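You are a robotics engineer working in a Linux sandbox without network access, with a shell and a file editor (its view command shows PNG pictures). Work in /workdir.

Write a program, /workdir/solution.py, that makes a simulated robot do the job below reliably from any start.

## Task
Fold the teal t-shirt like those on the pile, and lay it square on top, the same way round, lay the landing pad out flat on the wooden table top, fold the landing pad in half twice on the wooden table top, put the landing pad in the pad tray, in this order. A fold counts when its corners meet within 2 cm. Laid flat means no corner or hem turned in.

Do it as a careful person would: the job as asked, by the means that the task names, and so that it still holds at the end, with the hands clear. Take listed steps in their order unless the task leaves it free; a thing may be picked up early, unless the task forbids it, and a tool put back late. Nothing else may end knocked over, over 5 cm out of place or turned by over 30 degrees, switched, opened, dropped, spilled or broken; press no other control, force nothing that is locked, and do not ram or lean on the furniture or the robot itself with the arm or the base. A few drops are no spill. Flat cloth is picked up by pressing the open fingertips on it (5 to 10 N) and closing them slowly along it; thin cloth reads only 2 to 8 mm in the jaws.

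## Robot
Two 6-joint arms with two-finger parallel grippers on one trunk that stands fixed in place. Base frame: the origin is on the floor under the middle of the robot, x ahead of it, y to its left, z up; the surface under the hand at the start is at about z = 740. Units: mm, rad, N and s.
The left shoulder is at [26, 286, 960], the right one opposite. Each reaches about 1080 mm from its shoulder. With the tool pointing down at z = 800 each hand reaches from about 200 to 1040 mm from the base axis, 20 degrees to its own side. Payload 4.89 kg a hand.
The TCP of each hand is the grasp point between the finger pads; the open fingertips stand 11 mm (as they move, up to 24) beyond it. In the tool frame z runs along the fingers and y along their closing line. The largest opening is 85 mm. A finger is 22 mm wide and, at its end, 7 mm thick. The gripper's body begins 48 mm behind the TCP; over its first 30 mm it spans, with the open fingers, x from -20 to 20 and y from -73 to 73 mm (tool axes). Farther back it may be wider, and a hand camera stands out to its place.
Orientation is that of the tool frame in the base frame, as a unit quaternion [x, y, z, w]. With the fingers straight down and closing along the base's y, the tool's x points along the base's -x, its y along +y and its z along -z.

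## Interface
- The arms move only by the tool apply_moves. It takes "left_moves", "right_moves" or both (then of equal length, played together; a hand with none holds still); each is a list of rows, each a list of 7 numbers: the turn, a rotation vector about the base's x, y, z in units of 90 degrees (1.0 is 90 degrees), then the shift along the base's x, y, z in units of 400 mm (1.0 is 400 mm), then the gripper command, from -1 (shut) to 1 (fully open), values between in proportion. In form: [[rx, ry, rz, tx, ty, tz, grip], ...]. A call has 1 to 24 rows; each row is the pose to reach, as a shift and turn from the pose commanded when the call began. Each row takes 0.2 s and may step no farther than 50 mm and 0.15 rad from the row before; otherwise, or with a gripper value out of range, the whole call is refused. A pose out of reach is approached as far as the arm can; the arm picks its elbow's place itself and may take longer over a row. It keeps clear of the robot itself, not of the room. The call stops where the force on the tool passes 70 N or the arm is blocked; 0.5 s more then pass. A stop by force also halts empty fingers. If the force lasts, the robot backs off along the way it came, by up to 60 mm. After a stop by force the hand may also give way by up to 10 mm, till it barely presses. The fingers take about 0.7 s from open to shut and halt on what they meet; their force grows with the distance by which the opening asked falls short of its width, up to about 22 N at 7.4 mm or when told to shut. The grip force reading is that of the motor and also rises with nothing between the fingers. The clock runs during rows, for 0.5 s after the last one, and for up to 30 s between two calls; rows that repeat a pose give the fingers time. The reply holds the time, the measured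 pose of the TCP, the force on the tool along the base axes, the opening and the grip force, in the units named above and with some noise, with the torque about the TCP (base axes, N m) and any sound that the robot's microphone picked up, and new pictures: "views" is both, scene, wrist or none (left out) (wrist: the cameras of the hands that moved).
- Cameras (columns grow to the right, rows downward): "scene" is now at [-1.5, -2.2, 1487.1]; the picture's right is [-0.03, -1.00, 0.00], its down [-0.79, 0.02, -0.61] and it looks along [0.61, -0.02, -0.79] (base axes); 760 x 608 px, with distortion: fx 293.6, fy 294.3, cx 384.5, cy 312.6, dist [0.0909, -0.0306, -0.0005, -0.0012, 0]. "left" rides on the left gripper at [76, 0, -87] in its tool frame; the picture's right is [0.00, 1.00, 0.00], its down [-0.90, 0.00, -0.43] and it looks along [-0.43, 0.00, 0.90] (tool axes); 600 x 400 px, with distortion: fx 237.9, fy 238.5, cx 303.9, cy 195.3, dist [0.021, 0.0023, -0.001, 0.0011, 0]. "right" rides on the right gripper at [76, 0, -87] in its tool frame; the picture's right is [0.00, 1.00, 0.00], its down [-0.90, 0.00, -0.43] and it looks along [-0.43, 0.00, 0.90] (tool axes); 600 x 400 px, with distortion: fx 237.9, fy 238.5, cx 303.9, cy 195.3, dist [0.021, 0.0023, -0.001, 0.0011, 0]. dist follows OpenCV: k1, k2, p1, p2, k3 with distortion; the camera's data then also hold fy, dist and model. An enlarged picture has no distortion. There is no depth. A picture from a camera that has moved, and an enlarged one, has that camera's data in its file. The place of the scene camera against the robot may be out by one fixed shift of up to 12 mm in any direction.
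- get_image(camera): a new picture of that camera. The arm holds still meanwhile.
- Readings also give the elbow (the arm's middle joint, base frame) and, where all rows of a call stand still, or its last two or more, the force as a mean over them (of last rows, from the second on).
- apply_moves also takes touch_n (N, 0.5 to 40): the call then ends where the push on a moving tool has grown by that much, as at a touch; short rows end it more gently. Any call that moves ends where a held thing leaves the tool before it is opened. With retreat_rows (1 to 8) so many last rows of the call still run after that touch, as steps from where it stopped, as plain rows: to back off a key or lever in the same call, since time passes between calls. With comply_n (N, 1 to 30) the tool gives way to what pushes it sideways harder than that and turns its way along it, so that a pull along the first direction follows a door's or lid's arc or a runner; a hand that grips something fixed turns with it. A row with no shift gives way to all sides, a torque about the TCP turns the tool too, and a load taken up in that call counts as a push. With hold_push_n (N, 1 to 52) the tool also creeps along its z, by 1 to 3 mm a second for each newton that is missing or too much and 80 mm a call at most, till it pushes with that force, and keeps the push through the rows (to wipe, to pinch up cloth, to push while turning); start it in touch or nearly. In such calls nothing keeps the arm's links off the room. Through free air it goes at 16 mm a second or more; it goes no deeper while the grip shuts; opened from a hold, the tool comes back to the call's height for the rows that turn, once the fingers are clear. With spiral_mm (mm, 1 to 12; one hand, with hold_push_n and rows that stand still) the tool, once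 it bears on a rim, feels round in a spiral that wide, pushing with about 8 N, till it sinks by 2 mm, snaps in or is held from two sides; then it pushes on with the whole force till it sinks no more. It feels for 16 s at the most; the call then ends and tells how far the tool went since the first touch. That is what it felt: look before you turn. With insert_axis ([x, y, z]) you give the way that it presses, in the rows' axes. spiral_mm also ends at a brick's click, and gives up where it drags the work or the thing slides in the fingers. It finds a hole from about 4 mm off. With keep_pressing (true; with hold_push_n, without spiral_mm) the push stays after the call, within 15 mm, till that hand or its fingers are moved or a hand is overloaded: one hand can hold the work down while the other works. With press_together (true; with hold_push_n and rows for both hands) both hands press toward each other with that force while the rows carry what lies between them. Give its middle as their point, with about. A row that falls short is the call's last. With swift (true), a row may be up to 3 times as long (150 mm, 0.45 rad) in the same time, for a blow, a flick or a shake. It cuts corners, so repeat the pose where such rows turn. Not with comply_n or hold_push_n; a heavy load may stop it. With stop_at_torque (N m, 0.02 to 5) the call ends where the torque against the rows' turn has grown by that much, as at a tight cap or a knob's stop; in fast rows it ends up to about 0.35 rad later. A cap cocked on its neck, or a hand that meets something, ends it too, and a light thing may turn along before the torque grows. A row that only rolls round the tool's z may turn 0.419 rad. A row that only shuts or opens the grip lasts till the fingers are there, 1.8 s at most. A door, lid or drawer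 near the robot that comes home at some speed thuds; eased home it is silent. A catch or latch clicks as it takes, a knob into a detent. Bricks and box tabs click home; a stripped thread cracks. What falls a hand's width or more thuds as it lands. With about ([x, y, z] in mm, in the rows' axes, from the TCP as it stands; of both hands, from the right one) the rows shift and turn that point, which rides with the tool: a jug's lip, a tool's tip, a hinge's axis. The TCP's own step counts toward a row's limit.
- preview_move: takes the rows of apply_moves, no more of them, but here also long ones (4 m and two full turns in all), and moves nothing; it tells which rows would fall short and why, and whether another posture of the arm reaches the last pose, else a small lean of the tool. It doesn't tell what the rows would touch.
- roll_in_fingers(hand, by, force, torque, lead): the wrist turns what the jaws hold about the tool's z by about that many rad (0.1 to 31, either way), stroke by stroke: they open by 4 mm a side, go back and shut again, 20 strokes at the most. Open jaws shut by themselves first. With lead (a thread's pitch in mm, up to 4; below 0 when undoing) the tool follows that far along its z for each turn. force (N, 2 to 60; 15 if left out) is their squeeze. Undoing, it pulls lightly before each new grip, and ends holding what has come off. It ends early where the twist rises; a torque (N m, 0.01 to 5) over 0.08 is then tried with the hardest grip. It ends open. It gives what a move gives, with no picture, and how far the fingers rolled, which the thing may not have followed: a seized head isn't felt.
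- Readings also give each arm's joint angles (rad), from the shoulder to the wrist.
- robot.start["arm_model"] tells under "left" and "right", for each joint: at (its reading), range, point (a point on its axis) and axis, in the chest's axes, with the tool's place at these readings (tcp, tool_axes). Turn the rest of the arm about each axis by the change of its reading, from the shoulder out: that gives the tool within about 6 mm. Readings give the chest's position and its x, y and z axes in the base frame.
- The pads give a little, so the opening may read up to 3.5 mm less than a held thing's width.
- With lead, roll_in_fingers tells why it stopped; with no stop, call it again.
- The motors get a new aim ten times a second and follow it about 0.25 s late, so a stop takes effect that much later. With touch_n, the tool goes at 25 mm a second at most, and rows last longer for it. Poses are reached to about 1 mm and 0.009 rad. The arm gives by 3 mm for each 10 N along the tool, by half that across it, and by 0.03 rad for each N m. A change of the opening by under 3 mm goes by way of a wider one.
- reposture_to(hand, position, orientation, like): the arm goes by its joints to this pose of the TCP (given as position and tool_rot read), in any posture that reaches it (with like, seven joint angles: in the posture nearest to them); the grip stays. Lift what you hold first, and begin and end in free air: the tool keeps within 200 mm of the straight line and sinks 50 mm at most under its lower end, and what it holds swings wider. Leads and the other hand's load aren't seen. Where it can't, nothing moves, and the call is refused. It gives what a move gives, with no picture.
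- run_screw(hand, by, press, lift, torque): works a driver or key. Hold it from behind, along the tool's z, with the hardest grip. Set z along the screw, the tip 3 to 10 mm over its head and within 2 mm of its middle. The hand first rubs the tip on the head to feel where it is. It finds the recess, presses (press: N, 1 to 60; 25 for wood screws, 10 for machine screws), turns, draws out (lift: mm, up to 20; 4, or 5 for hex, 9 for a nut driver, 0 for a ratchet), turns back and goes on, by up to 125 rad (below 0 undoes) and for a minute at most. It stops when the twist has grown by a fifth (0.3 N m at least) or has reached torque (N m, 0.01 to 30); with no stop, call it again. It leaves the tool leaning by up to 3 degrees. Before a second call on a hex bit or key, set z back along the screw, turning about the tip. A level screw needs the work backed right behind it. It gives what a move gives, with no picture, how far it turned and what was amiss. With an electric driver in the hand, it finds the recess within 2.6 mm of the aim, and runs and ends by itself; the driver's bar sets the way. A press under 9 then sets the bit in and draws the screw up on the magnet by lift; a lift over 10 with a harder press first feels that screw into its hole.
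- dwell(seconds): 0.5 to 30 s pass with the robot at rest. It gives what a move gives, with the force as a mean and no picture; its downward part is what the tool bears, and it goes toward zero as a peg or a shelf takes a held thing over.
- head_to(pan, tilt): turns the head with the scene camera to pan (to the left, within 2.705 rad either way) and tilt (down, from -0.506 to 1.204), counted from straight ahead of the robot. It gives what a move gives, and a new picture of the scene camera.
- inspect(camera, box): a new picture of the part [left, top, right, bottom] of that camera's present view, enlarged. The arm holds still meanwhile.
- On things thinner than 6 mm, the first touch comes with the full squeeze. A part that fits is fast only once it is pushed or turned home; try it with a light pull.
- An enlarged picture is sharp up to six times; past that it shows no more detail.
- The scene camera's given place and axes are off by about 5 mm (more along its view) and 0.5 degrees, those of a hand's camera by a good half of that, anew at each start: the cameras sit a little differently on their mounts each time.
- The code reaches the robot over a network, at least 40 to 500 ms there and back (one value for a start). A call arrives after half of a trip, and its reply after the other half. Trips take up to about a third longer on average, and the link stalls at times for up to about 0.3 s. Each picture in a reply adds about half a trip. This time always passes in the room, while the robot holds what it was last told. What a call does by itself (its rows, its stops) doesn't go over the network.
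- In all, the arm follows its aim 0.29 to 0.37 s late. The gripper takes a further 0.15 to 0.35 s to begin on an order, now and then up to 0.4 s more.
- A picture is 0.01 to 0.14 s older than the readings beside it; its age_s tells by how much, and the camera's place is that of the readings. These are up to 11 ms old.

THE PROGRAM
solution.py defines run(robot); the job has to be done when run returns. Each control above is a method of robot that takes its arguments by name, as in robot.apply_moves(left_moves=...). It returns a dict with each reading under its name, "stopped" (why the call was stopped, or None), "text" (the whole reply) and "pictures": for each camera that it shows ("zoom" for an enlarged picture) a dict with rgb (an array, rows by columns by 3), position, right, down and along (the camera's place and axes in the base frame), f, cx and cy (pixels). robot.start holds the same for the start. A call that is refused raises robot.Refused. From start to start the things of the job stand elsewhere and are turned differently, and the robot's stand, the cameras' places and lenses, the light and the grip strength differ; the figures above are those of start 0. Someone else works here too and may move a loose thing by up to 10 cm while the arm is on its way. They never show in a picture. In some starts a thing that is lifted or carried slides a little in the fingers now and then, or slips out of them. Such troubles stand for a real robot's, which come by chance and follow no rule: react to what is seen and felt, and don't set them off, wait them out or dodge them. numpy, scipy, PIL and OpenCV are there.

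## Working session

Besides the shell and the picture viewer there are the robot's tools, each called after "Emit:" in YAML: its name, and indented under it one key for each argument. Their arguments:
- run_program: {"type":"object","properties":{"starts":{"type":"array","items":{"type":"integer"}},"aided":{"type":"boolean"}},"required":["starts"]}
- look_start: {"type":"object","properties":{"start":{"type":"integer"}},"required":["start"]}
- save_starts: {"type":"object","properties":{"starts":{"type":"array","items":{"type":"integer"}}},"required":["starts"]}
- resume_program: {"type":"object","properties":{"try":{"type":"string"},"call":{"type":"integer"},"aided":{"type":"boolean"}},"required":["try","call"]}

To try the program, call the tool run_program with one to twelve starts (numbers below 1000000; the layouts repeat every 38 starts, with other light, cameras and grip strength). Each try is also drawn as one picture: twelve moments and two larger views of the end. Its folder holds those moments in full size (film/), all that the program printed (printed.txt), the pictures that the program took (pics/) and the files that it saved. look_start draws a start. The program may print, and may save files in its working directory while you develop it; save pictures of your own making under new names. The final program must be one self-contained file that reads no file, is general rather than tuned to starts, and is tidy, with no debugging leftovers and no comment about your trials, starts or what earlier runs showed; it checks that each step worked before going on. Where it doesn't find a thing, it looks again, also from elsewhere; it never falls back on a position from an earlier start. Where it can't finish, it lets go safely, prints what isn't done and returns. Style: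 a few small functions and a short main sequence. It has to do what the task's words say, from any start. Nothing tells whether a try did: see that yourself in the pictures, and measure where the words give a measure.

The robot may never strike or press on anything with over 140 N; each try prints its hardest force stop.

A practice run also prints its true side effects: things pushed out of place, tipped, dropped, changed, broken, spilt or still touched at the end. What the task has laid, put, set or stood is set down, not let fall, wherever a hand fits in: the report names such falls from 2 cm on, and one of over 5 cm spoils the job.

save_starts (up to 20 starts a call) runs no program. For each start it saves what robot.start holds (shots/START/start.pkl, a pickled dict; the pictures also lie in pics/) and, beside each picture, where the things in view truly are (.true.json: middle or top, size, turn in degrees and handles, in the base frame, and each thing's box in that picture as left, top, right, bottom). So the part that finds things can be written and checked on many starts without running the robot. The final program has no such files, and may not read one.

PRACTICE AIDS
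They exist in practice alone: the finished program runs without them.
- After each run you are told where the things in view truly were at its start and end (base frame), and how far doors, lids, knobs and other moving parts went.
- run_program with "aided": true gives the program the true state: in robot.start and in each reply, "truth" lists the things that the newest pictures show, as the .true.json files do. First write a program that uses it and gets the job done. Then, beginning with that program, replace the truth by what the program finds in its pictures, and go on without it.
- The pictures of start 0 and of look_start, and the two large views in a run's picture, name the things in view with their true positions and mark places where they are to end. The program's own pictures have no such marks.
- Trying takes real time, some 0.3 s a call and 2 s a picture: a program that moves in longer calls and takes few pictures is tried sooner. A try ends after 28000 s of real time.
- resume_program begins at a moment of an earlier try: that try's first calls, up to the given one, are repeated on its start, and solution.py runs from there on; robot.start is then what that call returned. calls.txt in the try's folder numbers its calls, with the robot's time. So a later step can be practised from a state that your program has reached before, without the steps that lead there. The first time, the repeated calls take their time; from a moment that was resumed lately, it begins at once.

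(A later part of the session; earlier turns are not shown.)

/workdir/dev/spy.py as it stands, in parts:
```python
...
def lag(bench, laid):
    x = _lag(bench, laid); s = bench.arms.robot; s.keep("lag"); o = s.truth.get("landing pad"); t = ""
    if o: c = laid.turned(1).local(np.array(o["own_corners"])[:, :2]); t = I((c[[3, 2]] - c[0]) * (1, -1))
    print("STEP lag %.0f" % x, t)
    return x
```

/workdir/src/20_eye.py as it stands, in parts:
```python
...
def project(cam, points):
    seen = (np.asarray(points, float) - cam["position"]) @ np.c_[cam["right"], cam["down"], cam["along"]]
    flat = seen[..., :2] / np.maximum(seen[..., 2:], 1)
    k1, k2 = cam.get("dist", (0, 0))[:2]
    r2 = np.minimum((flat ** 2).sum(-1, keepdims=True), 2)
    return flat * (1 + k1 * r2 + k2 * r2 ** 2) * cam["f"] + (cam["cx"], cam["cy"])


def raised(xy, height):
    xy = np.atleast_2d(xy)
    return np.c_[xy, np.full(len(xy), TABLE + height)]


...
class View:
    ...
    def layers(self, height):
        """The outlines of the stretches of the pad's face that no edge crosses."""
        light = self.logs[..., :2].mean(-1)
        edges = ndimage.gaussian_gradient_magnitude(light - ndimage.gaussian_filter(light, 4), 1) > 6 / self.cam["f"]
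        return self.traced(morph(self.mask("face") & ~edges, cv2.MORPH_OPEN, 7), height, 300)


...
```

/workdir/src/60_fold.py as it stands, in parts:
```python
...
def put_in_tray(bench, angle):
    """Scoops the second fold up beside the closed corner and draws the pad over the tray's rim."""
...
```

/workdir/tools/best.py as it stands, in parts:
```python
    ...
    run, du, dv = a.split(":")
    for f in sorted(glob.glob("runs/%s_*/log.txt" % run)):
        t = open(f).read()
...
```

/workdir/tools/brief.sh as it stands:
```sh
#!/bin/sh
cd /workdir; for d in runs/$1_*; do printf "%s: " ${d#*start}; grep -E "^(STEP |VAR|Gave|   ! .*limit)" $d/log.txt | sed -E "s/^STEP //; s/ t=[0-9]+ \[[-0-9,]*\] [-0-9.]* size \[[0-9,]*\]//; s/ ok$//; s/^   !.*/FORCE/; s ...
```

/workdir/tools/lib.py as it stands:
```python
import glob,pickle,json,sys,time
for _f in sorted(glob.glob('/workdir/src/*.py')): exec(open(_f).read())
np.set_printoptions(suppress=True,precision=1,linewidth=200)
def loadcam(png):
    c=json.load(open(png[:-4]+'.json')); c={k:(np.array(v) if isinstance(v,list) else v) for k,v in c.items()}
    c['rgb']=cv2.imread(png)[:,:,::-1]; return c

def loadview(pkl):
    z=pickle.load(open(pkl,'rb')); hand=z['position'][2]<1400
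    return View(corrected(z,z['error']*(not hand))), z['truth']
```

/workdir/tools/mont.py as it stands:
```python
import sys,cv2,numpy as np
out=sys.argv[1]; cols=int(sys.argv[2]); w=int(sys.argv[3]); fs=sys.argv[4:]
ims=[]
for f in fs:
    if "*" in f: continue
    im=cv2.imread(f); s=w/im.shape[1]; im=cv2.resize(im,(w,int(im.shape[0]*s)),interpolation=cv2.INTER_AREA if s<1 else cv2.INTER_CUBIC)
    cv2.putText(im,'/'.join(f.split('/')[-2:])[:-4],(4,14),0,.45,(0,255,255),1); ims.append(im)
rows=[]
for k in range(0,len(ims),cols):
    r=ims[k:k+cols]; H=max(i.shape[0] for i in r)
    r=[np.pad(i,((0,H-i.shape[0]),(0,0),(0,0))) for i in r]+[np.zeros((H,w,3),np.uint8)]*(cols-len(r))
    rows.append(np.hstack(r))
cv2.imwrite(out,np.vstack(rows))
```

Emit:
run_program:
  starts: [107,145,183,189,152,182,106,76,79,83,88,113]
  aided: true

```text
start 107: the program ran to its end; ended at 112 s after 65 calls; force stops 0; side effects: none; picture: runs/081_start107/film.png
truly, at the start (base frame, mm): teal t-shirt middle [556.0, -200.0, 742.0], its own corners (two of the hem, then the upper outer ends) [[325.0, -33.0, 742.0], [325.0, -366.0, 742.0], [671.0, -452.0, 743.0], [671.0, 52.0, 743.0]], the middle of its top edge [759.0, -200.0, 742.0], 100% lying open; landing pad middle [427.0, 232.0, 737.0], its own corners [[300.0, 479.0, 741.0], [268.0, 117.0, 649.0], [541.0, -6.0, 741.0], [658.0, 357.0, 748.0]], 97% lying open; wooden table top top [655.0, -200.0, 740.0], turned -90.0 degrees; pad tray top [832.0, 359.0, 744.0], turned 137.0 degrees; pad tray middle [832.0, 359.0, 757.0], turned 137.0 degrees
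truly, at the end (base frame, mm): teal t-shirt middle [503.0, -842.0, 773.0], its own corners (two of the hem, then the upper outer ends) [[435.0, -757.0, 742.0], [442.0, -838.0, 742.0], [507.0, -915.0, 741.0], [483.0, -800.0, 741.0]], the middle of its top edge [518.0, -768.0, 742.0], 20% lying open; landing pad middle [559.0, -34.0, 741.0], its own corners [[367.0, 163.0, 742.0], [366.0, -218.0, 742.0], [739.0, -214.0, 741.0], [744.0, 154.0, 741.0]], 100% lying open; wooden table top top [655.0, -200.0, 740.0], turned -90.0 degrees; pad tray top [833.0, 365.0, 744.0], turned 142.0 degrees; folded teal t-shirt middle [495.0, -605.0, 771.0], turned -89.0 degrees; folded teal t-shirt middle [505.0, -601.0, 750.0], turned -91.0 degrees

start 145: the program ran to its end; ended at 139 s after 74 calls; force stops 0; side effects: none; picture: runs/081_start145/film.png
truly, at the start (base frame, mm): teal t-shirt middle [556.0, -200.0, 742.0], its own corners (two of the hem, then the upper outer ends) [[325.0, -33.0, 742.0], [325.0, -366.0, 742.0], [671.0, -452.0, 743.0], [671.0, 52.0, 743.0]], the middle of its top edge [759.0, -200.0, 742.0], 100% lying open; landing pad middle [427.0, 232.0, 737.0], its own corners [[300.0, 479.0, 741.0], [268.0, 117.0, 649.0], [541.0, -6.0, 741.0], [658.0, 357.0, 748.0]], 97% lying open; wooden table top top [655.0, -200.0, 740.0], turned -90.0 degrees; pad tray top [832.0, 359.0, 744.0], turned 137.0 degrees
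truly, at the end (base frame, mm): teal t-shirt middle [497.0, -836.0, 778.0], its own corners (two of the hem, then the upper outer ends) [[447.0, -823.0, 741.0], [392.0, -872.0, 742.0], [500.0, -914.0, 741.0], [485.0, -779.0, 741.0]], the middle of its top edge [517.0, -770.0, 743.0], 20% lying open; landing pad middle [547.0, -32.0, 741.0], its own corners [[364.0, 169.0, 741.0], [353.0, -206.0, 742.0], [723.0, -225.0, 743.0], [736.0, 151.0, 741.0]], 100% lying open; wooden table top top [655.0, -200.0, 740.0], turned -90.0 degrees; pad tray top [832.0, 359.0, 744.0], turned 137.0 degrees; folded teal t-shirt middle [495.0, -605.0, 771.0], turned -89.0 degrees; folded teal t-shirt middle [505.0, -601.0, 750.0], turned -91.0 degrees

start 183: the program ran to its end; ended at 123 s after 80 calls; force stops 0; side effects: none; picture: runs/081_start183/film.png
truly, at the start (base frame, mm): teal t-shirt middle [556.0, -200.0, 742.0], its own corners (two of the hem, then the upper outer ends) [[325.0, -33.0, 742.0], [325.0, -366.0, 742.0], [671.0, -452.0, 743.0], [671.0, 52.0, 743.0]], the middle of its top edge [759.0, -200.0, 742.0], 100% lying open; landing pad middle [427.0, 232.0, 737.0], its own corners [[300.0, 479.0, 741.0], [268.0, 117.0, 649.0], [541.0, -6.0, 741.0], [658.0, 357.0, 748.0]], 97% lying open; wooden table top top [655.0, -200.0, 740.0], turned -90.0 degrees; pad tray top [832.0, 359.0, 744.0], turned 137.0 degrees; pad tray middle [832.0, 359.0, 757.0], turned 137.0 degrees
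truly, at the end (base frame, mm): teal t-shirt middle [498.0, -831.0, 776.0], its own corners (two of the hem, then the upper outer ends) [[450.0, -840.0, 741.0], [431.0, -873.0, 741.0], [484.0, -884.0, 741.0], [479.0, -788.0, 741.0]], the middle of its top edge [609.0, -849.0, 744.0], 18% lying open; landing pad middle [562.0, -100.0, 741.0], its own corners [[371.0, 99.0, 742.0], [368.0, -281.0, 742.0], [743.0, -293.0, 741.0], [745.0, 84.0, 744.0]], 100% lying open; wooden table top top [655.0, -200.0, 740.0], turned -90.0 degrees; pad tray top [743.0, 324.0, 744.0], turned 145.0 degrees; folded teal t-shirt middle [495.0, -605.0, 771.0], turned -89.0 degrees; folded teal t-shirt middle [505.0, -601.0, 750.0], turned -91.0 degrees; pad tray middle [743.0, 324.0, 757.0], turned 145.0 degrees

start 189: the program ran to its end; ended at 125 s after 82 calls; force stops 0; side effects: none; picture: runs/081_start189/film.png
truly, at the start (base frame, mm): teal t-shirt middle [656.0, -300.0, 742.0], its own corners (two of the hem, then the upper outer ends) [[425.0, -133.0, 742.0], [425.0, -466.0, 742.0], [771.0, -552.0, 743.0], [771.0, -48.0, 743.0]], the middle of its top edge [859.0, -300.0, 742.0], 100% lying open; landing pad middle [568.0, 107.0, 741.0], its own corners [[369.0, 299.0, 741.0], [380.0, -83.0, 741.0], [758.0, -78.0, 749.0], [747.0, 303.0, 741.0]], 100% lying open; wooden table top top [755.0, -300.0, 740.0], turned -90.0 degrees; pad tray top [934.0, 226.0, 744.0], turned -175.0 degrees; folded teal t-shirt middle [595.0, -705.0, 771.0], turned -89.0 degrees; folded teal t-shirt middle [605.0, -701.0, 750.0], turned -91.0 degrees
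truly, at the end (base frame, mm): teal t-shirt middle [591.0, -690.0, 794.0], its own corners (two of the hem, then the upper outer ends) [[685.0, -640.0, 788.0], [663.0, -725.0, 804.0], [651.0, -671.0, 787.0], [640.0, -738.0, 806.0]], the middle of its top edge [700.0, -682.0, 783.0], 26% lying open; landing pad middle [568.0, 107.0, 741.0], its own corners [[369.0, 299.0, 741.0], [380.0, -83.0, 741.0], [758.0, -79.0, 741.0], [747.0, 303.0, 741.0]], 100% lying open; wooden table top top [755.0, -300.0, 740.0], turned -90.0 degrees; pad tray top [934.0, 226.0, 744.0], turned -175.0 degrees; folded teal t-shirt middle [595.0, -710.0, 771.0], turned -88.0 degrees; folded teal t-shirt middle [605.0, -701.0, 750.0], turned -91.0 degrees

start 152: the program ran to its end; ended at 130 s after 81 calls; force stops 0; side effects: none; picture: runs/081_start152/film.png
truly, at the start (base frame, mm): teal t-shirt middle [606.0, -300.0, 742.0], its own corners (two of the hem, then the upper outer ends) [[375.0, -133.0, 742.0], [375.0, -466.0, 742.0], [721.0, -552.0, 743.0], [721.0, -47.0, 743.0]], the middle of its top edge [809.0, -300.0, 742.0], 100% lying open; landing pad middle [520.0, 118.0, 741.0], its own corners [[302.0, 285.0, 731.0], [355.0, -93.0, 741.0], [729.0, -44.0, 744.0], [675.0, 334.0, 741.0]], 100% lying open; wooden table top top [705.0, -300.0, 740.0], turned -90.0 degrees; pad tray top [910.0, 336.0, 744.0], turned -171.0 degrees; pad tray middle [910.0, 336.0, 757.0], turned -171.0 degrees
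truly, at the end (base frame, mm): teal t-shirt middle [541.0, -702.0, 795.0], its own corners (two of the hem, then the upper outer ends) [[633.0, -660.0, 789.0], [617.0, -737.0, 791.0], [592.0, -686.0, 786.0], [581.0, -763.0, 801.0]], the middle of its top edge [652.0, -702.0, 783.0], 27% lying open; landing pad middle [520.0, 118.0, 741.0], its own corners [[302.0, 285.0, 731.0], [355.0, -93.0, 741.0], [730.0, -44.0, 741.0], [675.0, 334.0, 741.0]], 100% lying open; wooden table top top [705.0, -300.0, 740.0], turned -90.0 degrees; pad tray top [910.0, 336.0, 744.0], turned -171.0 degrees; folded teal t-shirt middle [545.0, -704.0, 771.0], turned -89.0 degrees; folded teal t-shirt middle [555.0, -700.0, 750.0], turned -91.0 degrees

start 182: the program ran to its end; ended at 195 s after 103 calls; force stops 0; side effects: none; picture: runs/081_start182/film.png
truly, at the start (base frame, mm): teal t-shirt middle [556.0, -300.0, 742.0], its own corners (two of the hem, then the upper outer ends) [[325.0, -133.0, 742.0], [325.0, -466.0, 742.0], [671.0, -552.0, 743.0], [671.0, -48.0, 743.0]], the middle of its top edge [759.0, -300.0, 742.0], 100% lying open; landing pad middle [453.0, 129.0, 740.0], its own corners [[252.0, 270.0, 687.0], [313.0, -99.0, 741.0], [680.0, -9.0, 741.0], [583.0, 361.0, 741.0]], 100% lying open; wooden table top top [655.0, -300.0, 740.0], turned -90.0 degrees; pad tray top [841.0, 175.0, 744.0], turned 31.0 degrees; folded teal t-shirt middle [495.0, -705.0, 771.0], turned -89.0 degrees; folded teal t-shirt middle [505.0, -701.0, 750.0], turned -91.0 degrees; pad tray middle [841.0, 175.0, 757.0], turned 31.0 degrees
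truly, at the end (base frame, mm): teal t-shirt middle [499.0, -937.0, 778.0], its own corners (two of the hem, then the upper outer ends) [[431.0, -911.0, 741.0], [414.0, -990.0, 742.0], [514.0, -1010.0, 741.0], [493.0, -908.0, 741.0]], the middle of its top edge [510.0, -868.0, 742.0], 19% lying open; landing pad middle [853.0, 176.0, 748.0], its own corners [[720.0, 195.0, 747.0], [730.0, 199.0, 745.0], [732.0, 189.0, 749.0], [730.0, 185.0, 748.0]], 27% lying open; wooden table top top [655.0, -300.0, 740.0], turned -90.0 degrees; pad tray top [841.0, 175.0, 744.0], turned 31.0 degrees; folded teal t-shirt middle [495.0, -705.0, 771.0], turned -89.0 degrees; folded teal t-shirt middle [505.0, -701.0, 750.0], turned -91.0 degrees

start 106: the program ran to its end; ended at 187 s after 105 calls; force stops 0; side effects: none; picture: runs/081_start106/film.png
truly, at the start (base frame, mm): teal t-shirt middle [556.0, -300.0, 742.0], its own corners (two of the hem, then the upper outer ends) [[325.0, -133.0, 742.0], [325.0, -466.0, 742.0], [671.0, -552.0, 743.0], [671.0, -48.0, 743.0]], the middle of its top edge [759.0, -300.0, 742.0], 100% lying open; landing pad middle [453.0, 129.0, 740.0], its own corners [[252.0, 270.0, 687.0], [313.0, -99.0, 741.0], [680.0, -9.0, 741.0], [583.0, 361.0, 741.0]], 100% lying open; wooden table top top [655.0, -300.0, 740.0], turned -90.0 degrees; pad tray top [841.0, 175.0, 744.0], turned 31.0 degrees; pad tray middle [841.0, 175.0, 757.0], turned 31.0 degrees; folded teal t-shirt middle [495.0, -705.0, 771.0], turned -89.0 degrees; folded teal t-shirt middle [505.0, -701.0, 750.0], turned -91.0 degrees
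truly, at the end (base frame, mm): teal t-shirt middle [496.0, -933.0, 776.0], its own corners (two of the hem, then the upper outer ends) [[428.0, -916.0, 741.0], [420.0, -1013.0, 742.0], [497.0, -997.0, 741.0], [493.0, -893.0, 741.0]], the middle of its top edge [527.0, -987.0, 745.0], 18% lying open; landing pad middle [848.0, 176.0, 751.0], its own corners [[718.0, 186.0, 747.0], [731.0, 189.0, 745.0], [726.0, 179.0, 750.0], [725.0, 182.0, 748.0]], 27% lying open; wooden table top top [655.0, -300.0, 740.0], turned -90.0 degrees; pad tray top [841.0, 175.0, 744.0], turned 31.0 degrees; folded teal t-shirt middle [495.0, -705.0, 771.0], turned -89.0 degrees; folded teal t-shirt middle [505.0, -701.0, 750.0], turned -91.0 degrees

start 76: the program ran to its end; ended at 186 s after 95 calls; force stops 0; side effects: none; picture: runs/081_start76/film.png
truly, at the start (base frame, mm): teal t-shirt middle [606.0, -300.0, 742.0], its own corners (two of the hem, then the upper outer ends) [[375.0, -133.0, 742.0], [375.0, -466.0, 742.0], [721.0, -552.0, 743.0], [721.0, -47.0, 743.0]], the middle of its top edge [809.0, -300.0, 742.0], 100% lying open; landing pad middle [520.0, 118.0, 741.0], its own corners [[302.0, 285.0, 731.0], [355.0, -93.0, 741.0], [729.0, -44.0, 744.0], [675.0, 334.0, 741.0]], 100% lying open; wooden table top top [705.0, -300.0, 740.0], turned -90.0 degrees; pad tray top [910.0, 336.0, 744.0], turned -171.0 degrees
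truly, at the end (base frame, mm): teal t-shirt middle [552.0, -922.0, 774.0], its own corners (two of the hem, then the upper outer ends) [[471.0, -927.0, 742.0], [508.0, -975.0, 742.0], [537.0, -984.0, 741.0], [535.0, -861.0, 741.0]], the middle of its top edge [663.0, -956.0, 748.0], 18% lying open; landing pad middle [909.0, 330.0, 749.0], its own corners [[783.0, 384.0, 747.0], [793.0, 385.0, 745.0], [804.0, 368.0, 750.0], [792.0, 370.0, 748.0]], 27% lying open; wooden table top top [705.0, -300.0, 740.0], turned -90.0 degrees; pad tray top [910.0, 336.0, 744.0], turned -171.0 degrees; folded teal t-shirt middle [545.0, -704.0, 771.0], turned -89.0 degrees; folded teal t-shirt middle [555.0, -700.0, 750.0], turned -91.0 degrees

start 79: the program ran to its end; ended at 211 s after 99 calls; force stops 0; side effects: none; picture: runs/081_start79/film.png
truly, at the start (base frame, mm): teal t-shirt middle [606.0, -150.0, 742.0], its own corners (two of the hem, then the upper outer ends) [[375.0, 17.0, 742.0], [375.0, -316.0, 742.0], [721.0, -402.0, 743.0], [721.0, 102.0, 743.0]], the middle of its top edge [809.0, -150.0, 742.0], 100% lying open; landing pad middle [483.0, 261.0, 739.0], its own corners [[313.0, 435.0, 686.0], [313.0, 56.0, 731.0], [686.0, 92.0, 748.0], [644.0, 471.0, 741.0]], 100% lying open; wooden table top top [705.0, -150.0, 740.0], turned -90.0 degrees; pad tray top [868.0, 253.0, 744.0], turned 1.0 degrees; pad tray middle [868.0, 253.0, 757.0], turned 1.0 degrees; folded teal t-shirt middle [545.0, -555.0, 771.0], turned -89.0 degrees; folded teal t-shirt middle [555.0, -551.0, 750.0], turned -91.0 degrees
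truly, at the end (base frame, mm): teal t-shirt middle [546.0, -778.0, 775.0], its own corners (two of the hem, then the upper outer ends) [[461.0, -767.0, 742.0], [473.0, -848.0, 742.0], [543.0, -844.0, 741.0], [526.0, -730.0, 741.0]], the middle of its top edge [618.0, -842.0, 746.0], 19% lying open; landing pad middle [872.0, 255.0, 748.0], its own corners [[785.0, 348.0, 747.0], [800.0, 344.0, 745.0], [760.0, 323.0, 747.0], [759.0, 323.0, 745.0]], 29% lying open; wooden table top top [705.0, -150.0, 740.0], turned -90.0 degrees; pad tray top [868.0, 253.0, 744.0], turned 1.0 degrees; folded teal t-shirt middle [545.0, -555.0, 771.0], turned -89.0 degrees; folded teal t-shirt middle [555.0, -551.0, 750.0], turned -91.0 degrees

start 83: the program ran to its end; ended at 235 s after 117 calls; force stops 0; side effects: none; picture: runs/081_start83/film.png
truly, at the start (base frame, mm): teal t-shirt middle [556.0, -200.0, 742.0], its own corners (two of the hem, then the upper outer ends) [[325.0, -33.0, 742.0], [325.0, -366.0, 742.0], [671.0, -452.0, 743.0], [671.0, 52.0, 743.0]], the middle of its top edge [759.0, -200.0, 742.0], 100% lying open; landing pad middle [432.0, 218.0, 739.0], its own corners [[259.0, 431.0, 727.0], [267.0, 52.0, 686.0], [598.0, 13.0, 749.0], [631.0, 393.0, 741.0]], 99% lying open; wooden table top top [655.0, -200.0, 740.0], turned -90.0 degrees; pad tray top [787.0, 396.0, 744.0], turned 6.0 degrees; pad tray middle [787.0, 396.0, 757.0], turned 6.0 degrees
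truly, at the end (base frame, mm): teal t-shirt middle [498.0, -829.0, 777.0], its own corners (two of the hem, then the upper outer ends) [[433.0, -814.0, 742.0], [415.0, -911.0, 742.0], [487.0, -889.0, 741.0], [493.0, -775.0, 741.0]], the middle of its top edge [547.0, -815.0, 745.0], 20% lying open; landing pad middle [796.0, 389.0, 749.0], its own corners [[673.0, 445.0, 747.0], [688.0, 448.0, 745.0], [688.0, 443.0, 750.0], [686.0, 444.0, 748.0]], 26% lying open; wooden table top top [655.0, -200.0, 740.0], turned -90.0 degrees; pad tray top [788.0, 396.0, 744.0], turned 6.0 degrees; folded teal t-shirt middle [495.0, -605.0, 771.0], turned -89.0 degrees; folded teal t-shirt middle [505.0, -601.0, 750.0], turned -91.0 degrees; pad tray middle [788.0, 396.0, 757.0], turned 6.0 degrees

start 88: the program ran to its end; ended at 208 s after 105 calls; force stops 0; side effects: none; picture: runs/081_start88/film.png
truly, at the start (base frame, mm): teal t-shirt middle [656.0, -200.0, 742.0], its own corners (two of the hem, then the upper outer ends) [[425.0, -33.0, 742.0], [425.0, -367.0, 742.0], [771.0, -452.0, 743.0], [771.0, 52.0, 743.0]], the middle of its top edge [859.0, -200.0, 742.0], 100% lying open; landing pad middle [559.0, 209.0, 741.0], its own corners [[356.0, 395.0, 732.0], [376.0, 14.0, 741.0], [754.0, 30.0, 752.0], [732.0, 410.0, 741.0]], 100% lying open; wooden table top top [755.0, -200.0, 740.0], turned -90.0 degrees; pad tray top [894.0, 444.0, 744.0], turned -5.0 degrees; pad tray middle [894.0, 444.0, 757.0], turned -5.0 degrees; folded teal t-shirt middle [595.0, -605.0, 771.0], turned -89.0 degrees; folded teal t-shirt middle [605.0, -601.0, 750.0], turned -91.0 degrees
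truly, at the end (base frame, mm): teal t-shirt middle [598.0, -810.0, 772.0], its own corners (two of the hem, then the upper outer ends) [[531.0, -844.0, 742.0], [518.0, -906.0, 742.0], [604.0, -844.0, 741.0], [587.0, -764.0, 741.0]], the middle of its top edge [703.0, -856.0, 742.0], 20% lying open; landing pad middle [899.0, 455.0, 748.0], its own corners [[802.0, 552.0, 747.0], [814.0, 548.0, 745.0], [816.0, 536.0, 750.0], [810.0, 540.0, 748.0]], 27% lying open; wooden table top top [755.0, -200.0, 740.0], turned -90.0 degrees; pad tray top [900.0, 443.0, 744.0], turned -5.0 degrees; folded teal t-shirt middle [595.0, -605.0, 771.0], turned -89.0 degrees; folded teal t-shirt middle [605.0, -601.0, 750.0], turned -91.0 degrees

start 113: the program ran to its end; ended at 197 s after 103 calls; force stops 0; side effects: none; picture: runs/081_start113/film.png
truly, at the start (base frame, mm): teal t-shirt middle [656.0, -300.0, 742.0], its own corners (two of the hem, then the upper outer ends) [[425.0, -133.0, 742.0], [425.0, -466.0, 742.0], [771.0, -552.0, 743.0], [771.0, -48.0, 743.0]], the middle of its top edge [859.0, -300.0, 742.0], 100% lying open; landing pad middle [568.0, 107.0, 741.0], its own corners [[369.0, 299.0, 741.0], [380.0, -83.0, 741.0], [758.0, -78.0, 749.0], [747.0, 303.0, 741.0]], 100% lying open; wooden table top top [755.0, -300.0, 740.0], turned -90.0 degrees; pad tray top [934.0, 226.0, 744.0], turned -175.0 degrees; pad tray middle [934.0, 226.0, 757.0], turned -175.0 degrees
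truly, at the end (base frame, mm): teal t-shirt middle [597.0, -917.0, 777.0], its own corners (two of the hem, then the upper outer ends) [[530.0, -871.0, 742.0], [523.0, -969.0, 742.0], [593.0, -964.0, 741.0], [573.0, -890.0, 741.0]], the middle of its top edge [668.0, -934.0, 742.0], 19% lying open; landing pad middle [952.0, 210.0, 750.0], its own corners [[827.0, 260.0, 747.0], [840.0, 264.0, 745.0], [842.0, 259.0, 750.0], [841.0, 257.0, 748.0]], 26% lying open; wooden table top top [755.0, -300.0, 740.0], turned -90.0 degrees; pad tray top [934.0, 226.0, 744.0], turned -175.0 degrees; folded teal t-shirt middle [595.0, -705.0, 771.0], turned -89.0 degrees; folded teal t-shirt middle [605.0, -701.0, 750.0], turned -91.0 degrees
```

```bash
cd /workdir; tools/brief.sh 081 | sed -E 's/survey[^;]*;fold_sides[^;]*;fold_across[^;]*;//'
```

```text
106: H 1.00;flat 1.00;f1 [-12,-19] [9,7] 22 z33;lag 20 (29,-2 20,-5);lag 7 (17,4 8,2);lag 1 (11,9 2,6);f2 (-14,-16 -2,-7 -11,-10) 21 z37;TRAY (-13,-4 -9,3 -9,6) 13 z42;apart 13;
107: s [832,359,744] [137.0] [658,357,748];w [834,359,744] [137.0] [656,356,746];w [833,365,744] [142.0] [763,257,745];H 1.00;end [833,365,744] [142.0] [744,154,741];
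113: H 1.00;flat 1.00;f1 [-15,-5] [9,6] 16 z28;lag 5 (18,2 5,5);lag -2 (11,5 0,7);f2 (-16,-4 -4,1 -16,3) 16 z24;TRAY (-13,3 0,7 2,5) 15 z42;apart 17;
145: s [832,359,744] [137.0] [658,357,748];z100[0,1,0] [832,359,744] [137.0] [656,355,748];z150[0,-1,0] [832,359,744] [137.0] [653,355,767];z190[0,1,0] [832,359,744] [137.0] [658,225,741];z225[0,0,-1] [832,359,744] [137.0] [646,162,741];e [832,359,744] [137.0] [618,123,741];H 1.00;end [832,359,744] [137.0] [736,151,741];
152: stack corners (86,40 71,-37 46,14 35,-63) neck [106,-2] z81 pile [-1,-5];
182: H 1.00;flat 1.00;f1 [-14,-5] [4,3] 15 z27;lag 10 (14,9 10,6);lag -1 (3,14 -2,12);f2 (-15,-4 -11,10 -16,8) 18 z28;TRAY (-11,-2 -7,12 -3,10) 14 z28;apart 15;
183: s [832,359,744] [137.0] [658,357,748];z40 [832,359,744] [137.0] [654,355,751];z65 [832,359,744] [137.0] [656,358,757];z85 [832,359,744] [137.0] [653,354,765];z110 [835,360,749] [137.0] [654,354,778];e [743,324,744] [145.0] [554,321,759];H 0.73 !pad's corners ;H 1.00;end [743,324,744] [145.0] [745,84,744];
189: stack corners (91,51 65,-33 56,22 42,-45) neck [104,9] z83 pile [-2,-15];
76: H 1.00;flat 1.00;f1 [-10,-11] [6,7] 15 z26;lag 15 (21,6 14,7);lag -1 (6,12 -3,14);f2 (-10,-10 -4,2 -12,5) 15 z25;TRAY (-10,-1 -3,15 8,19) 27 z45;apart 29;
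79: H 1.00;flat 1.00;f1 [-13,-10] [8,9] 16 z27;lag 60 (15,6 6,8);lag 52 (4,9 -5,12);lag 54 (-9,17 -19,21);lag 0 (-25,26 -35,30);f2 (-14,-10 -40,15 -50,19) 53 z23;TRAY (-15,-4 -41,20 -40,20) 46 z27;apart 35;
83: H 0.99 !pad's corners ;H 1.00 !pad's corners ;H 1.00;flat 1.00;f1 [-13,-10] [9,7] 16 z30;lag 10 (20,2 10,4);lag -0 (10,5 -1,8);f2 (-13,-9 -3,-4 -13,0) 16 z25;TRAY (-15,1 -2,4 -1,5) 15 z31;apart 18;
88: H 0.99 !pad's corners ;H 1.00;flat 1.00;f1 [-13,-11] [8,8] 17 z28;lag 4 (11,5 4,8);lag -0 (7,7 -1,10);f2 (-14,-11 -7,-5 -14,-1) 18 z25;TRAY (-12,-3 -3,8 3,12) 21 z27;apart 24;
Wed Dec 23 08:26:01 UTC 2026
```

```bash
cd /workdir && python3 - <<'EOF'
exec(open('/workdir/tools/lib.py').read())
for i, f in enumerate(sorted(glob.glob('runs/081_start79/*lag.pkl'))[:2] + sorted(glob.glob('runs/081_start106/*lag.pkl'))[:1] + glob.glob('runs/078_start79/*again.pkl') + sorted(glob.glob('runs/081_start76/*lag.pkl'))[:1]):
    v, t = loadview(f); im = v.cam['rgb'][:, :, ::-1].copy()
    for o in v.layers(5): cv2.polylines(im, [np.int32(project(v.cam, raised(o, 5)))], True, (255, 0, 0), 1)
    cv2.imwrite('my/c%d.png' % i, im)
EOF
python3 tools/mont.py my/m.png 5 340 my/c[0-4].png runs/081_start{76,88,106,113,182}/*fold_again.png runs/081_start{76,88,113}/*put_in_tray.png runs/081_start{152,189}/*stack.png; grep -h -A12 "BEGIN stack" runs/081_start{152,189}/log.txt | grep hold | cut -c1-140;  grep -h -A22 "BEGIN stack" runs/081_start{152,189}/log.txt | grep hold | cut -c1-140
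```

```text
   hold #66 t=106 w=479 l [562,580,1064] F[0,0,0] o0.0 g20 r [622,-427,771] F[0,-3,7] o6.4 g19
   hold #70 t=113 w=517 l [562,580,1064] F[0,0,0] o0.0 g20 r [621,-415,772] F[0,-3,7] o8.5 g16
   hold #67 t=101 w=441 l [560,580,1066] F[0,0,0] o0.0 g17 r [638,-426,771] F[-2,-2,8] o7.3 g8
   hold #66 t=106 w=479 l [562,580,1064] F[0,0,0] o0.0 g20 r [622,-427,771] F[0,-3,7] o6.4 g19
   hold #70 t=113 w=517 l [562,580,1064] F[0,0,0] o0.0 g20 r [621,-415,772] F[0,-3,7] o8.5 g16
   hold #67 t=101 w=441 l [560,580,1066] F[0,0,0] o0.0 g17 r [638,-426,771] F[-2,-2,8] o7.3 g8
   hold #71 t=109 w=486 l [560,580,1066] F[0,0,0] o0.0 g18 r [639,-415,770] F[0,-3,7] o6.3 g16
```

View /workdir/my/m.png

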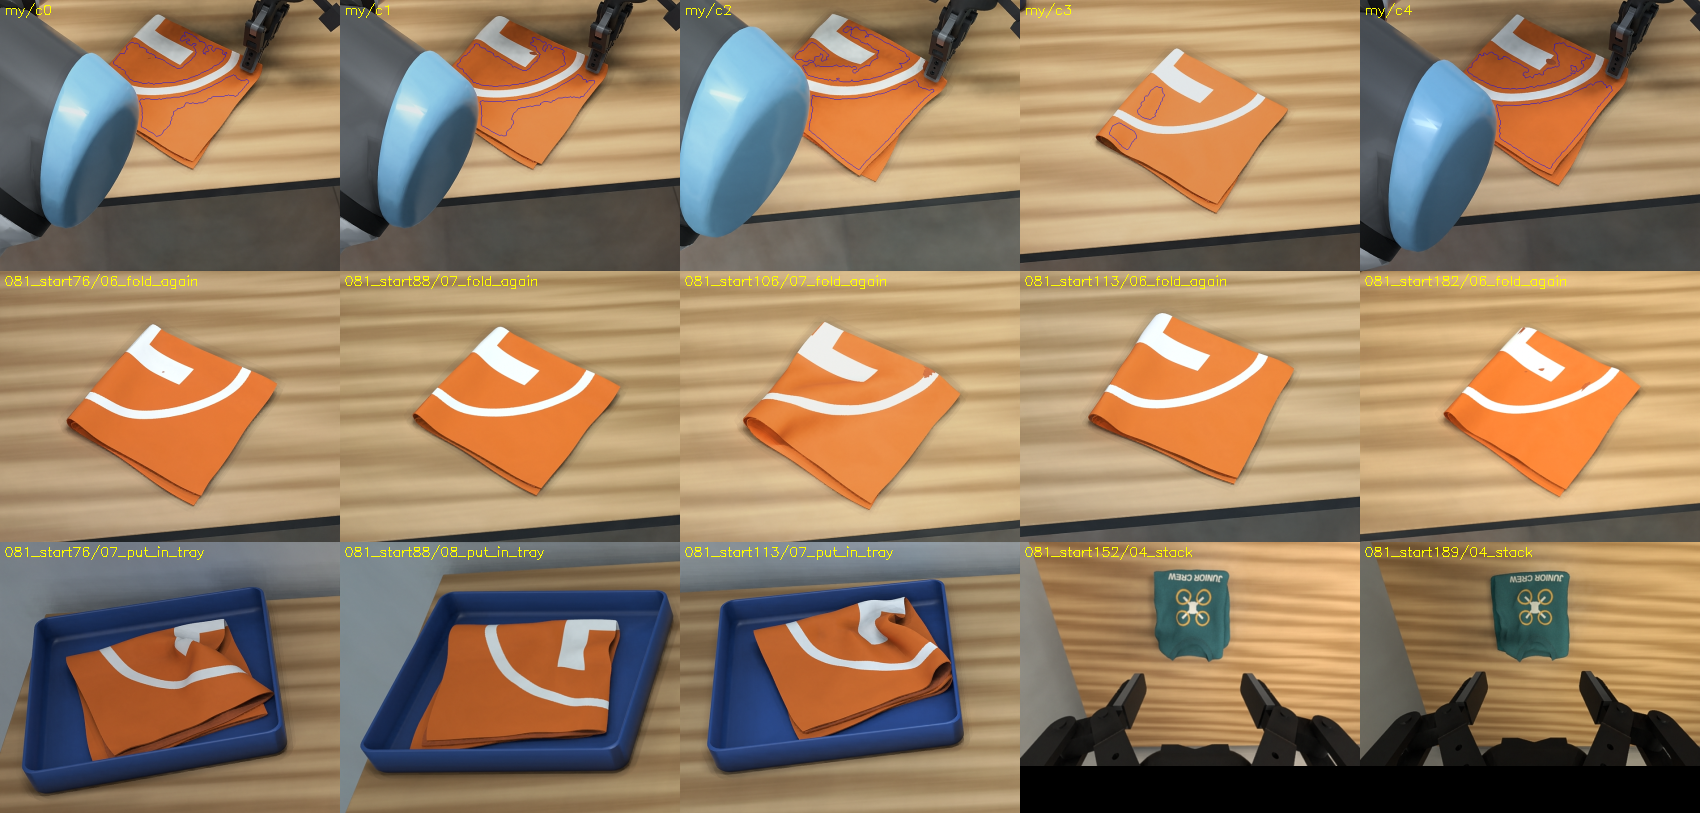

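```bash
cd /workdir && cat > tools/tow4.py <<'EOF'
import re, glob, sys, numpy as np, json, os
R = []
for run in sys.argv[1:]:
    for f in sorted(glob.glob("runs/%s_*/log.txt" % run)):
        t = open(f).read()
        m = [re.findall(r"STEP %s t=\d+ (\S+) (\S+) .* up (\S+) max (\d+) top (\d+)" % s, t) for s in ("fold_again", "put_in_tray")]
        if all(m):
            a, b = m[0][-1], m[1][-1]; d = np.array(json.loads(b[2])) - json.loads(a[2])
            R.append((float(b[1]), f[5:17], b[0], a[0], a[1], str(d.tolist()).replace(" ", ""), a[3], b[3], "z" + b[4], glob.glob(f[:-7] + "*put_in_tray.png")[-1]))
R.sort()
for r in R: print(*r[:-1])
os.system("python3 tools/mont.py my/m.png 7 240 " + " ".join(r[-1] for r in R))
EOF
python3 tools/tow4.py 078 080 081
```

```text
-0.07 078_start88/ [898,450] [553,-112] 0.85 [[1,7],[7,7],[20,2]] 20 18 z35
-0.07 080_start166 [742,492] [494,-112] 0.85 [[1,6],[-1,3],[5,6]] 21 19 z30
-0.07 081_start88/ [897,451] [552,-116] 0.84 [[2,8],[4,13],[17,13]] 18 21 z27
-0.01 078_start86/ [860,332] [494,-117] 0.87 [[0,10],[1,7],[12,11]] 17 16 z29
0.02 078_start79/ [875,257] [494,-112] 0.86 [[2,5],[1,3],[9,5]] 17 16 z27
0.02 081_start79/ [875,257] [480,-133] 0.92 [[-1,6],[-1,5],[10,1]] 53 46 z27
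0.03 080_start153 [668,370] [494,-114] 0.85 [[3,9],[0,6],[12,6]] 23 21 z28
0.09 081_start113 [941,229] [536,-153] 0.98 [[3,7],[4,6],[18,2]] 16 15 z42
0.11 078_start83/ [792,401] [491,-112] 0.89 [[1,3],[0,0],[7,3]] 18 17 z29
0.11 081_start83/ [791,400] [493,-120] 0.86 [[-2,10],[1,8],[12,5]] 16 15 z31
0.14 080_start175 [708,390] [493,-114] 0.85 [[-1,11],[1,7],[17,9]] 17 20 z28
0.16 081_start76/ [914,332] [495,-122] 0.87 [[0,9],[1,13],[20,14]] 15 27 z45
0.24 078_start92/ [865,404] [493,-114] 0.87 [[2,8],[4,4],[12,6]] 16 15 z32
0.31 078_start78/ [805,289] [463,-119] 0.87 [[-2,10],[-2,6],[15,1]] 17 14 z32
0.45 078_start80/ [901,173] [492,-144] 0.84 [[1,6],[-1,3],[11,1]] 19 16 z27
0.45 080_start158 [812,493] [492,-115] 0.85 [[-1,7],[-2,5],[12,4]] 14 13 z29
0.54 080_start182 [847,174] [439,-117] 0.85 [[-4,3],[-7,-8],[-16,-2]] 44 42 z39
0.54 081_start106 [847,175] [438,-125] 0.84 [[1,12],[-7,10],[2,16]] 21 13 z42
0.54 081_start182 [847,174] [436,-116] 0.84 [[4,2],[4,2],[13,2]] 18 14 z28
0.59 078_start98/ [913,351] [553,-114] 0.86 [[2,5],[1,4],[10,6]] 20 18 z28
0.67 080_start167 [769,272] [493,-143] 0.84 [[2,7],[3,3],[14,4]] 18 15 z31
1.21 080_start183 [797,251] [494,-115] 0.87 [[0,8],[2,8],[10,10]] 17 18 z30
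1.22 080_start163 [858,337] [494,-116] 0.86 [[5,5],[3,3],[10,5]] 16 10 z30
1.25 078_start84/ [737,379] [491,-113] 0.88 [[-2,2],[-1,3],[6,3]] 17 18 z29
1.31 078_start89/ [918,358] [549,-115] 0.86 [[5,3],[6,2],[17,2]] 19 16 z29
1.46 080_start188 [882,308] [550,-113] 0.85 [[9,2],[4,4],[13,2]] 15 9 z30
1.47 078_start85/ [831,382] [495,-111] 0.85 [[0,2],[1,4],[7,4]] 15 17 z29
1.48 080_start157 [740,281] [496,-175] 0.86 [[0,5],[1,6],[11,5]] 17 20 z29
```

View /workdir/my/m.png

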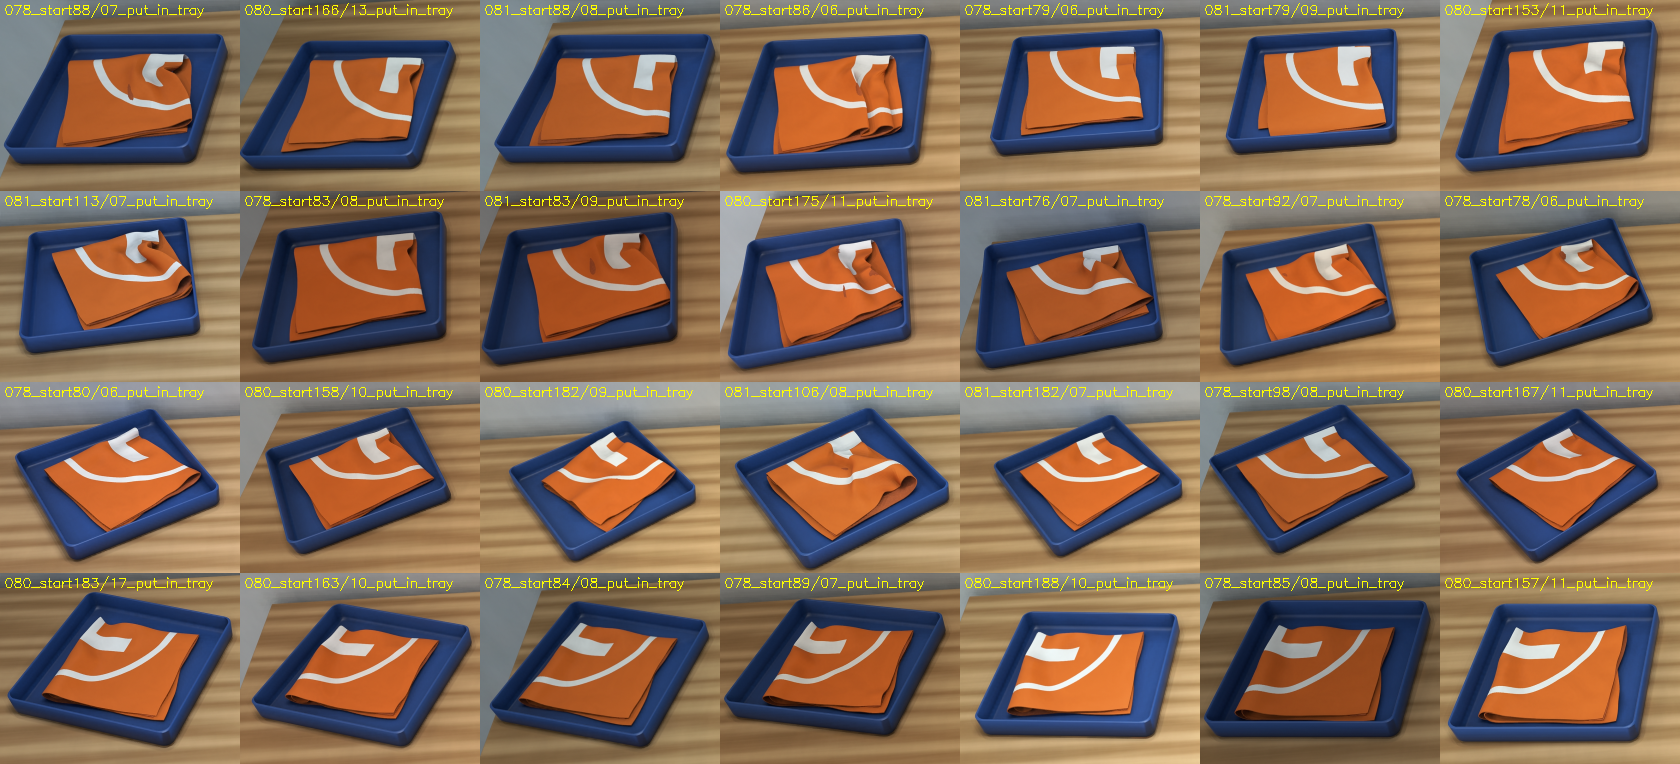

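```bash
cd /workdir && cat > tools/f1.py <<'EOF'
import re, glob, sys, numpy as np, json
R = []
for run in sys.argv[1:]:
    for f in sorted(glob.glob("runs/%s_*/log.txt" % run)):
        t = open(f).read()
        if "STEP fold_once" not in t: continue
        a, b = t.split("BEGIN fold_once")[-2:]
        c = np.array(json.loads(re.findall(r"TRUE land \[(\[\[.*?\]\])", a)[-1]), float)[:, :2]
        L = b.split("\n"); h = [i for i, l in enumerate(L) if "hold #" in l][0]
        l, r = [np.array(json.loads(x), float)[:2] for x in re.findall(r" [lr] (\[\S+\])", L[h])]
        e = (c[0] - c[1] + c[3] - c[2]); e /= np.linalg.norm(e); n = np.array([e[1], -e[0]])
        p = [json.loads(x) for x in re.findall(r"pairs (\S+) (\S+)", b)[0]]
        sh = (np.linalg.norm(c[0] - c[2]) - np.linalg.norm(c[1] - c[3]))
        F = re.findall(r"F(\[\S+\])", [x for x in L[h:] if re.search(r",9[67]\d\]", x) and "#" in x][-1])
        R.append((round(np.hypot(*p[0])), f[5:17], "r %+.0f %.0f l %+.0f %.0f" % ((r - (c[0] + c[1]) / 2) @ e, (r - (c[0] + c[1]) / 2) @ n, (l - (c[2] + c[3]) / 2) @ e, (l - (c[2] + c[3]) / 2) @ n), "shear %.0f" % sh, p, re.findall(r"STEP fold_once t=\d+ (\S+ \S+).* top (\d+)", b)[0], re.findall(r"VAR \d+ (.*)", t), "T%.0f" % np.hypot(*json.loads(F[0])[:2])))
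for r in sorted(R): print(*r)
EOF
python3 tools/f1.py 078 080 081
```

```text
13 078_start84/ r +5 23 l +4 -5 shear 9 [[-13, -2], [10, 3]] ('[560,-30] 0.87', '27') ['0.3 -4'] T3
14 078_start89/ r +1 22 l -2 -8 shear 8 [[-13, -5], [9, 6]] ('[620,-30] 0.87', '29') ['0.15 0'] T3
14 080_start158 r -1 22 l +0 -4 shear 6 [[-9, -11], [6, 4]] ('[560,-30] 0.87', '27') [] T4
14 080_start188 r +0 25 l -1 -9 shear 12 [[-12, -8], [9, 6]] ('[620,-30] 0.87', '29') [] T3
15 078_start83/ r +2 21 l +5 -8 shear 13 [[-15, -2], [12, 7]] ('[560,-30] 0.87', '27') ['0.3 -4'] T5
15 078_start85/ r +0 20 l -1 -9 shear 9 [[-14, -4], [9, 8]] ('[560,-30] 0.87', '27') ['0.4 0'] T5
15 078_start88/ r +1 19 l -0 -9 shear 9 [[-15, -3], [9, 6]] ('[620,-30] 0.87', '30') ['0.15 0'] T4
15 081_start182 r +1 20 l -0 -19 shear 9 [[-14, -5], [4, 3]] ('[500,-30] 0.87', '27') [] T5
15 081_start76/ r -4 25 l -4 -6 shear 6 [[-10, -11], [6, 7]] ('[560,-30] 0.87', '26') [] T4
16 078_start80/ r +0 20 l +2 -19 shear 12 [[-16, -1], [8, 4]] ('[560,-60] 0.87', '27') ['0.15 0'] T6
16 078_start92/ r +4 21 l +5 -10 shear 9 [[-13, -10], [7, 6]] ('[560,-30] 0.87', '24') ['0.3 -4'] T3
16 078_start98/ r +6 24 l +6 -2 shear 19 [[-14, -8], [15, 1]] ('[620,-30] 0.87', '27') ['0.3 -4'] T0
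16 080_start166 r -1 27 l +0 -5 shear 11 [[-14, -7], [7, 6]] ('[560,-30] 0.87', '26') [] T3
16 081_start113 r -1 19 l -1 -16 shear 11 [[-15, -5], [9, 6]] ('[590,-60] 1.02', '28') [] T4
16 081_start79/ r -1 17 l -0 -8 shear 8 [[-13, -10], [8, 9]] ('[560,-30] 0.87', '27') [] T4
16 081_start83/ r +2 22 l +0 -8 shear 11 [[-13, -10], [9, 7]] ('[560,-30] 0.87', '30') [] T5
17 078_start78/ r +1 19 l +1 -11 shear 9 [[-12, -12], [8, 8]] ('[530,-30] 0.87', '25') ['0.4 0'] T4
17 078_start79/ r -2 18 l +0 -10 shear 9 [[-17, -1], [11, 12]] ('[560,-30] 0.87', '28') ['0.15 0'] T3
17 078_start86/ r +1 21 l -0 -11 shear 10 [[-11, -13], [8, 8]] ('[560,-30] 0.87', '26') ['0.4 0'] T2
17 080_start163 r +0 22 l -0 -8 shear 8 [[-10, -14], [8, 8]] ('[560,-30] 0.87', '27') [] T4
17 080_start167 r -0 23 l +0 -10 shear 11 [[-17, -4], [8, 4]] ('[560,-60] 0.87', '25') [] T4
17 080_start175 r -1 22 l +0 -8 shear 13 [[-14, -9], [7, 6]] ('[560,-30] 0.87', '27') [] T4
17 080_start183 r -2 26 l +2 -4 shear 23 [[-11, -13], [11, 2]] ('[560,-30] 0.87', '24') [] T3
17 081_start88/ r -1 18 l +1 -9 shear 10 [[-13, -11], [8, 8]] ('[620,-30] 0.87', '28') [] T3
18 080_start157 r +0 22 l -2 -8 shear 10 [[-11, -14], [8, 10]] ('[560,-90] 0.87', '25') [] T6
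21 080_start153 r +0 23 l +0 -6 shear 16 [[-20, -7], [11, 10]] ('[560,-30] 0.87', '25') [] T4
21 080_start182 r -3 17 l +0 -20 shear 7 [[-10, -19], [10, 16]] ('[500,-30] 0.87', '32') [] T6
22 081_start106 r -0 18 l +1 -19 shear 13 [[-12, -19], [9, 7]] ('[500,-30] 0.87', '33') [] T3
```

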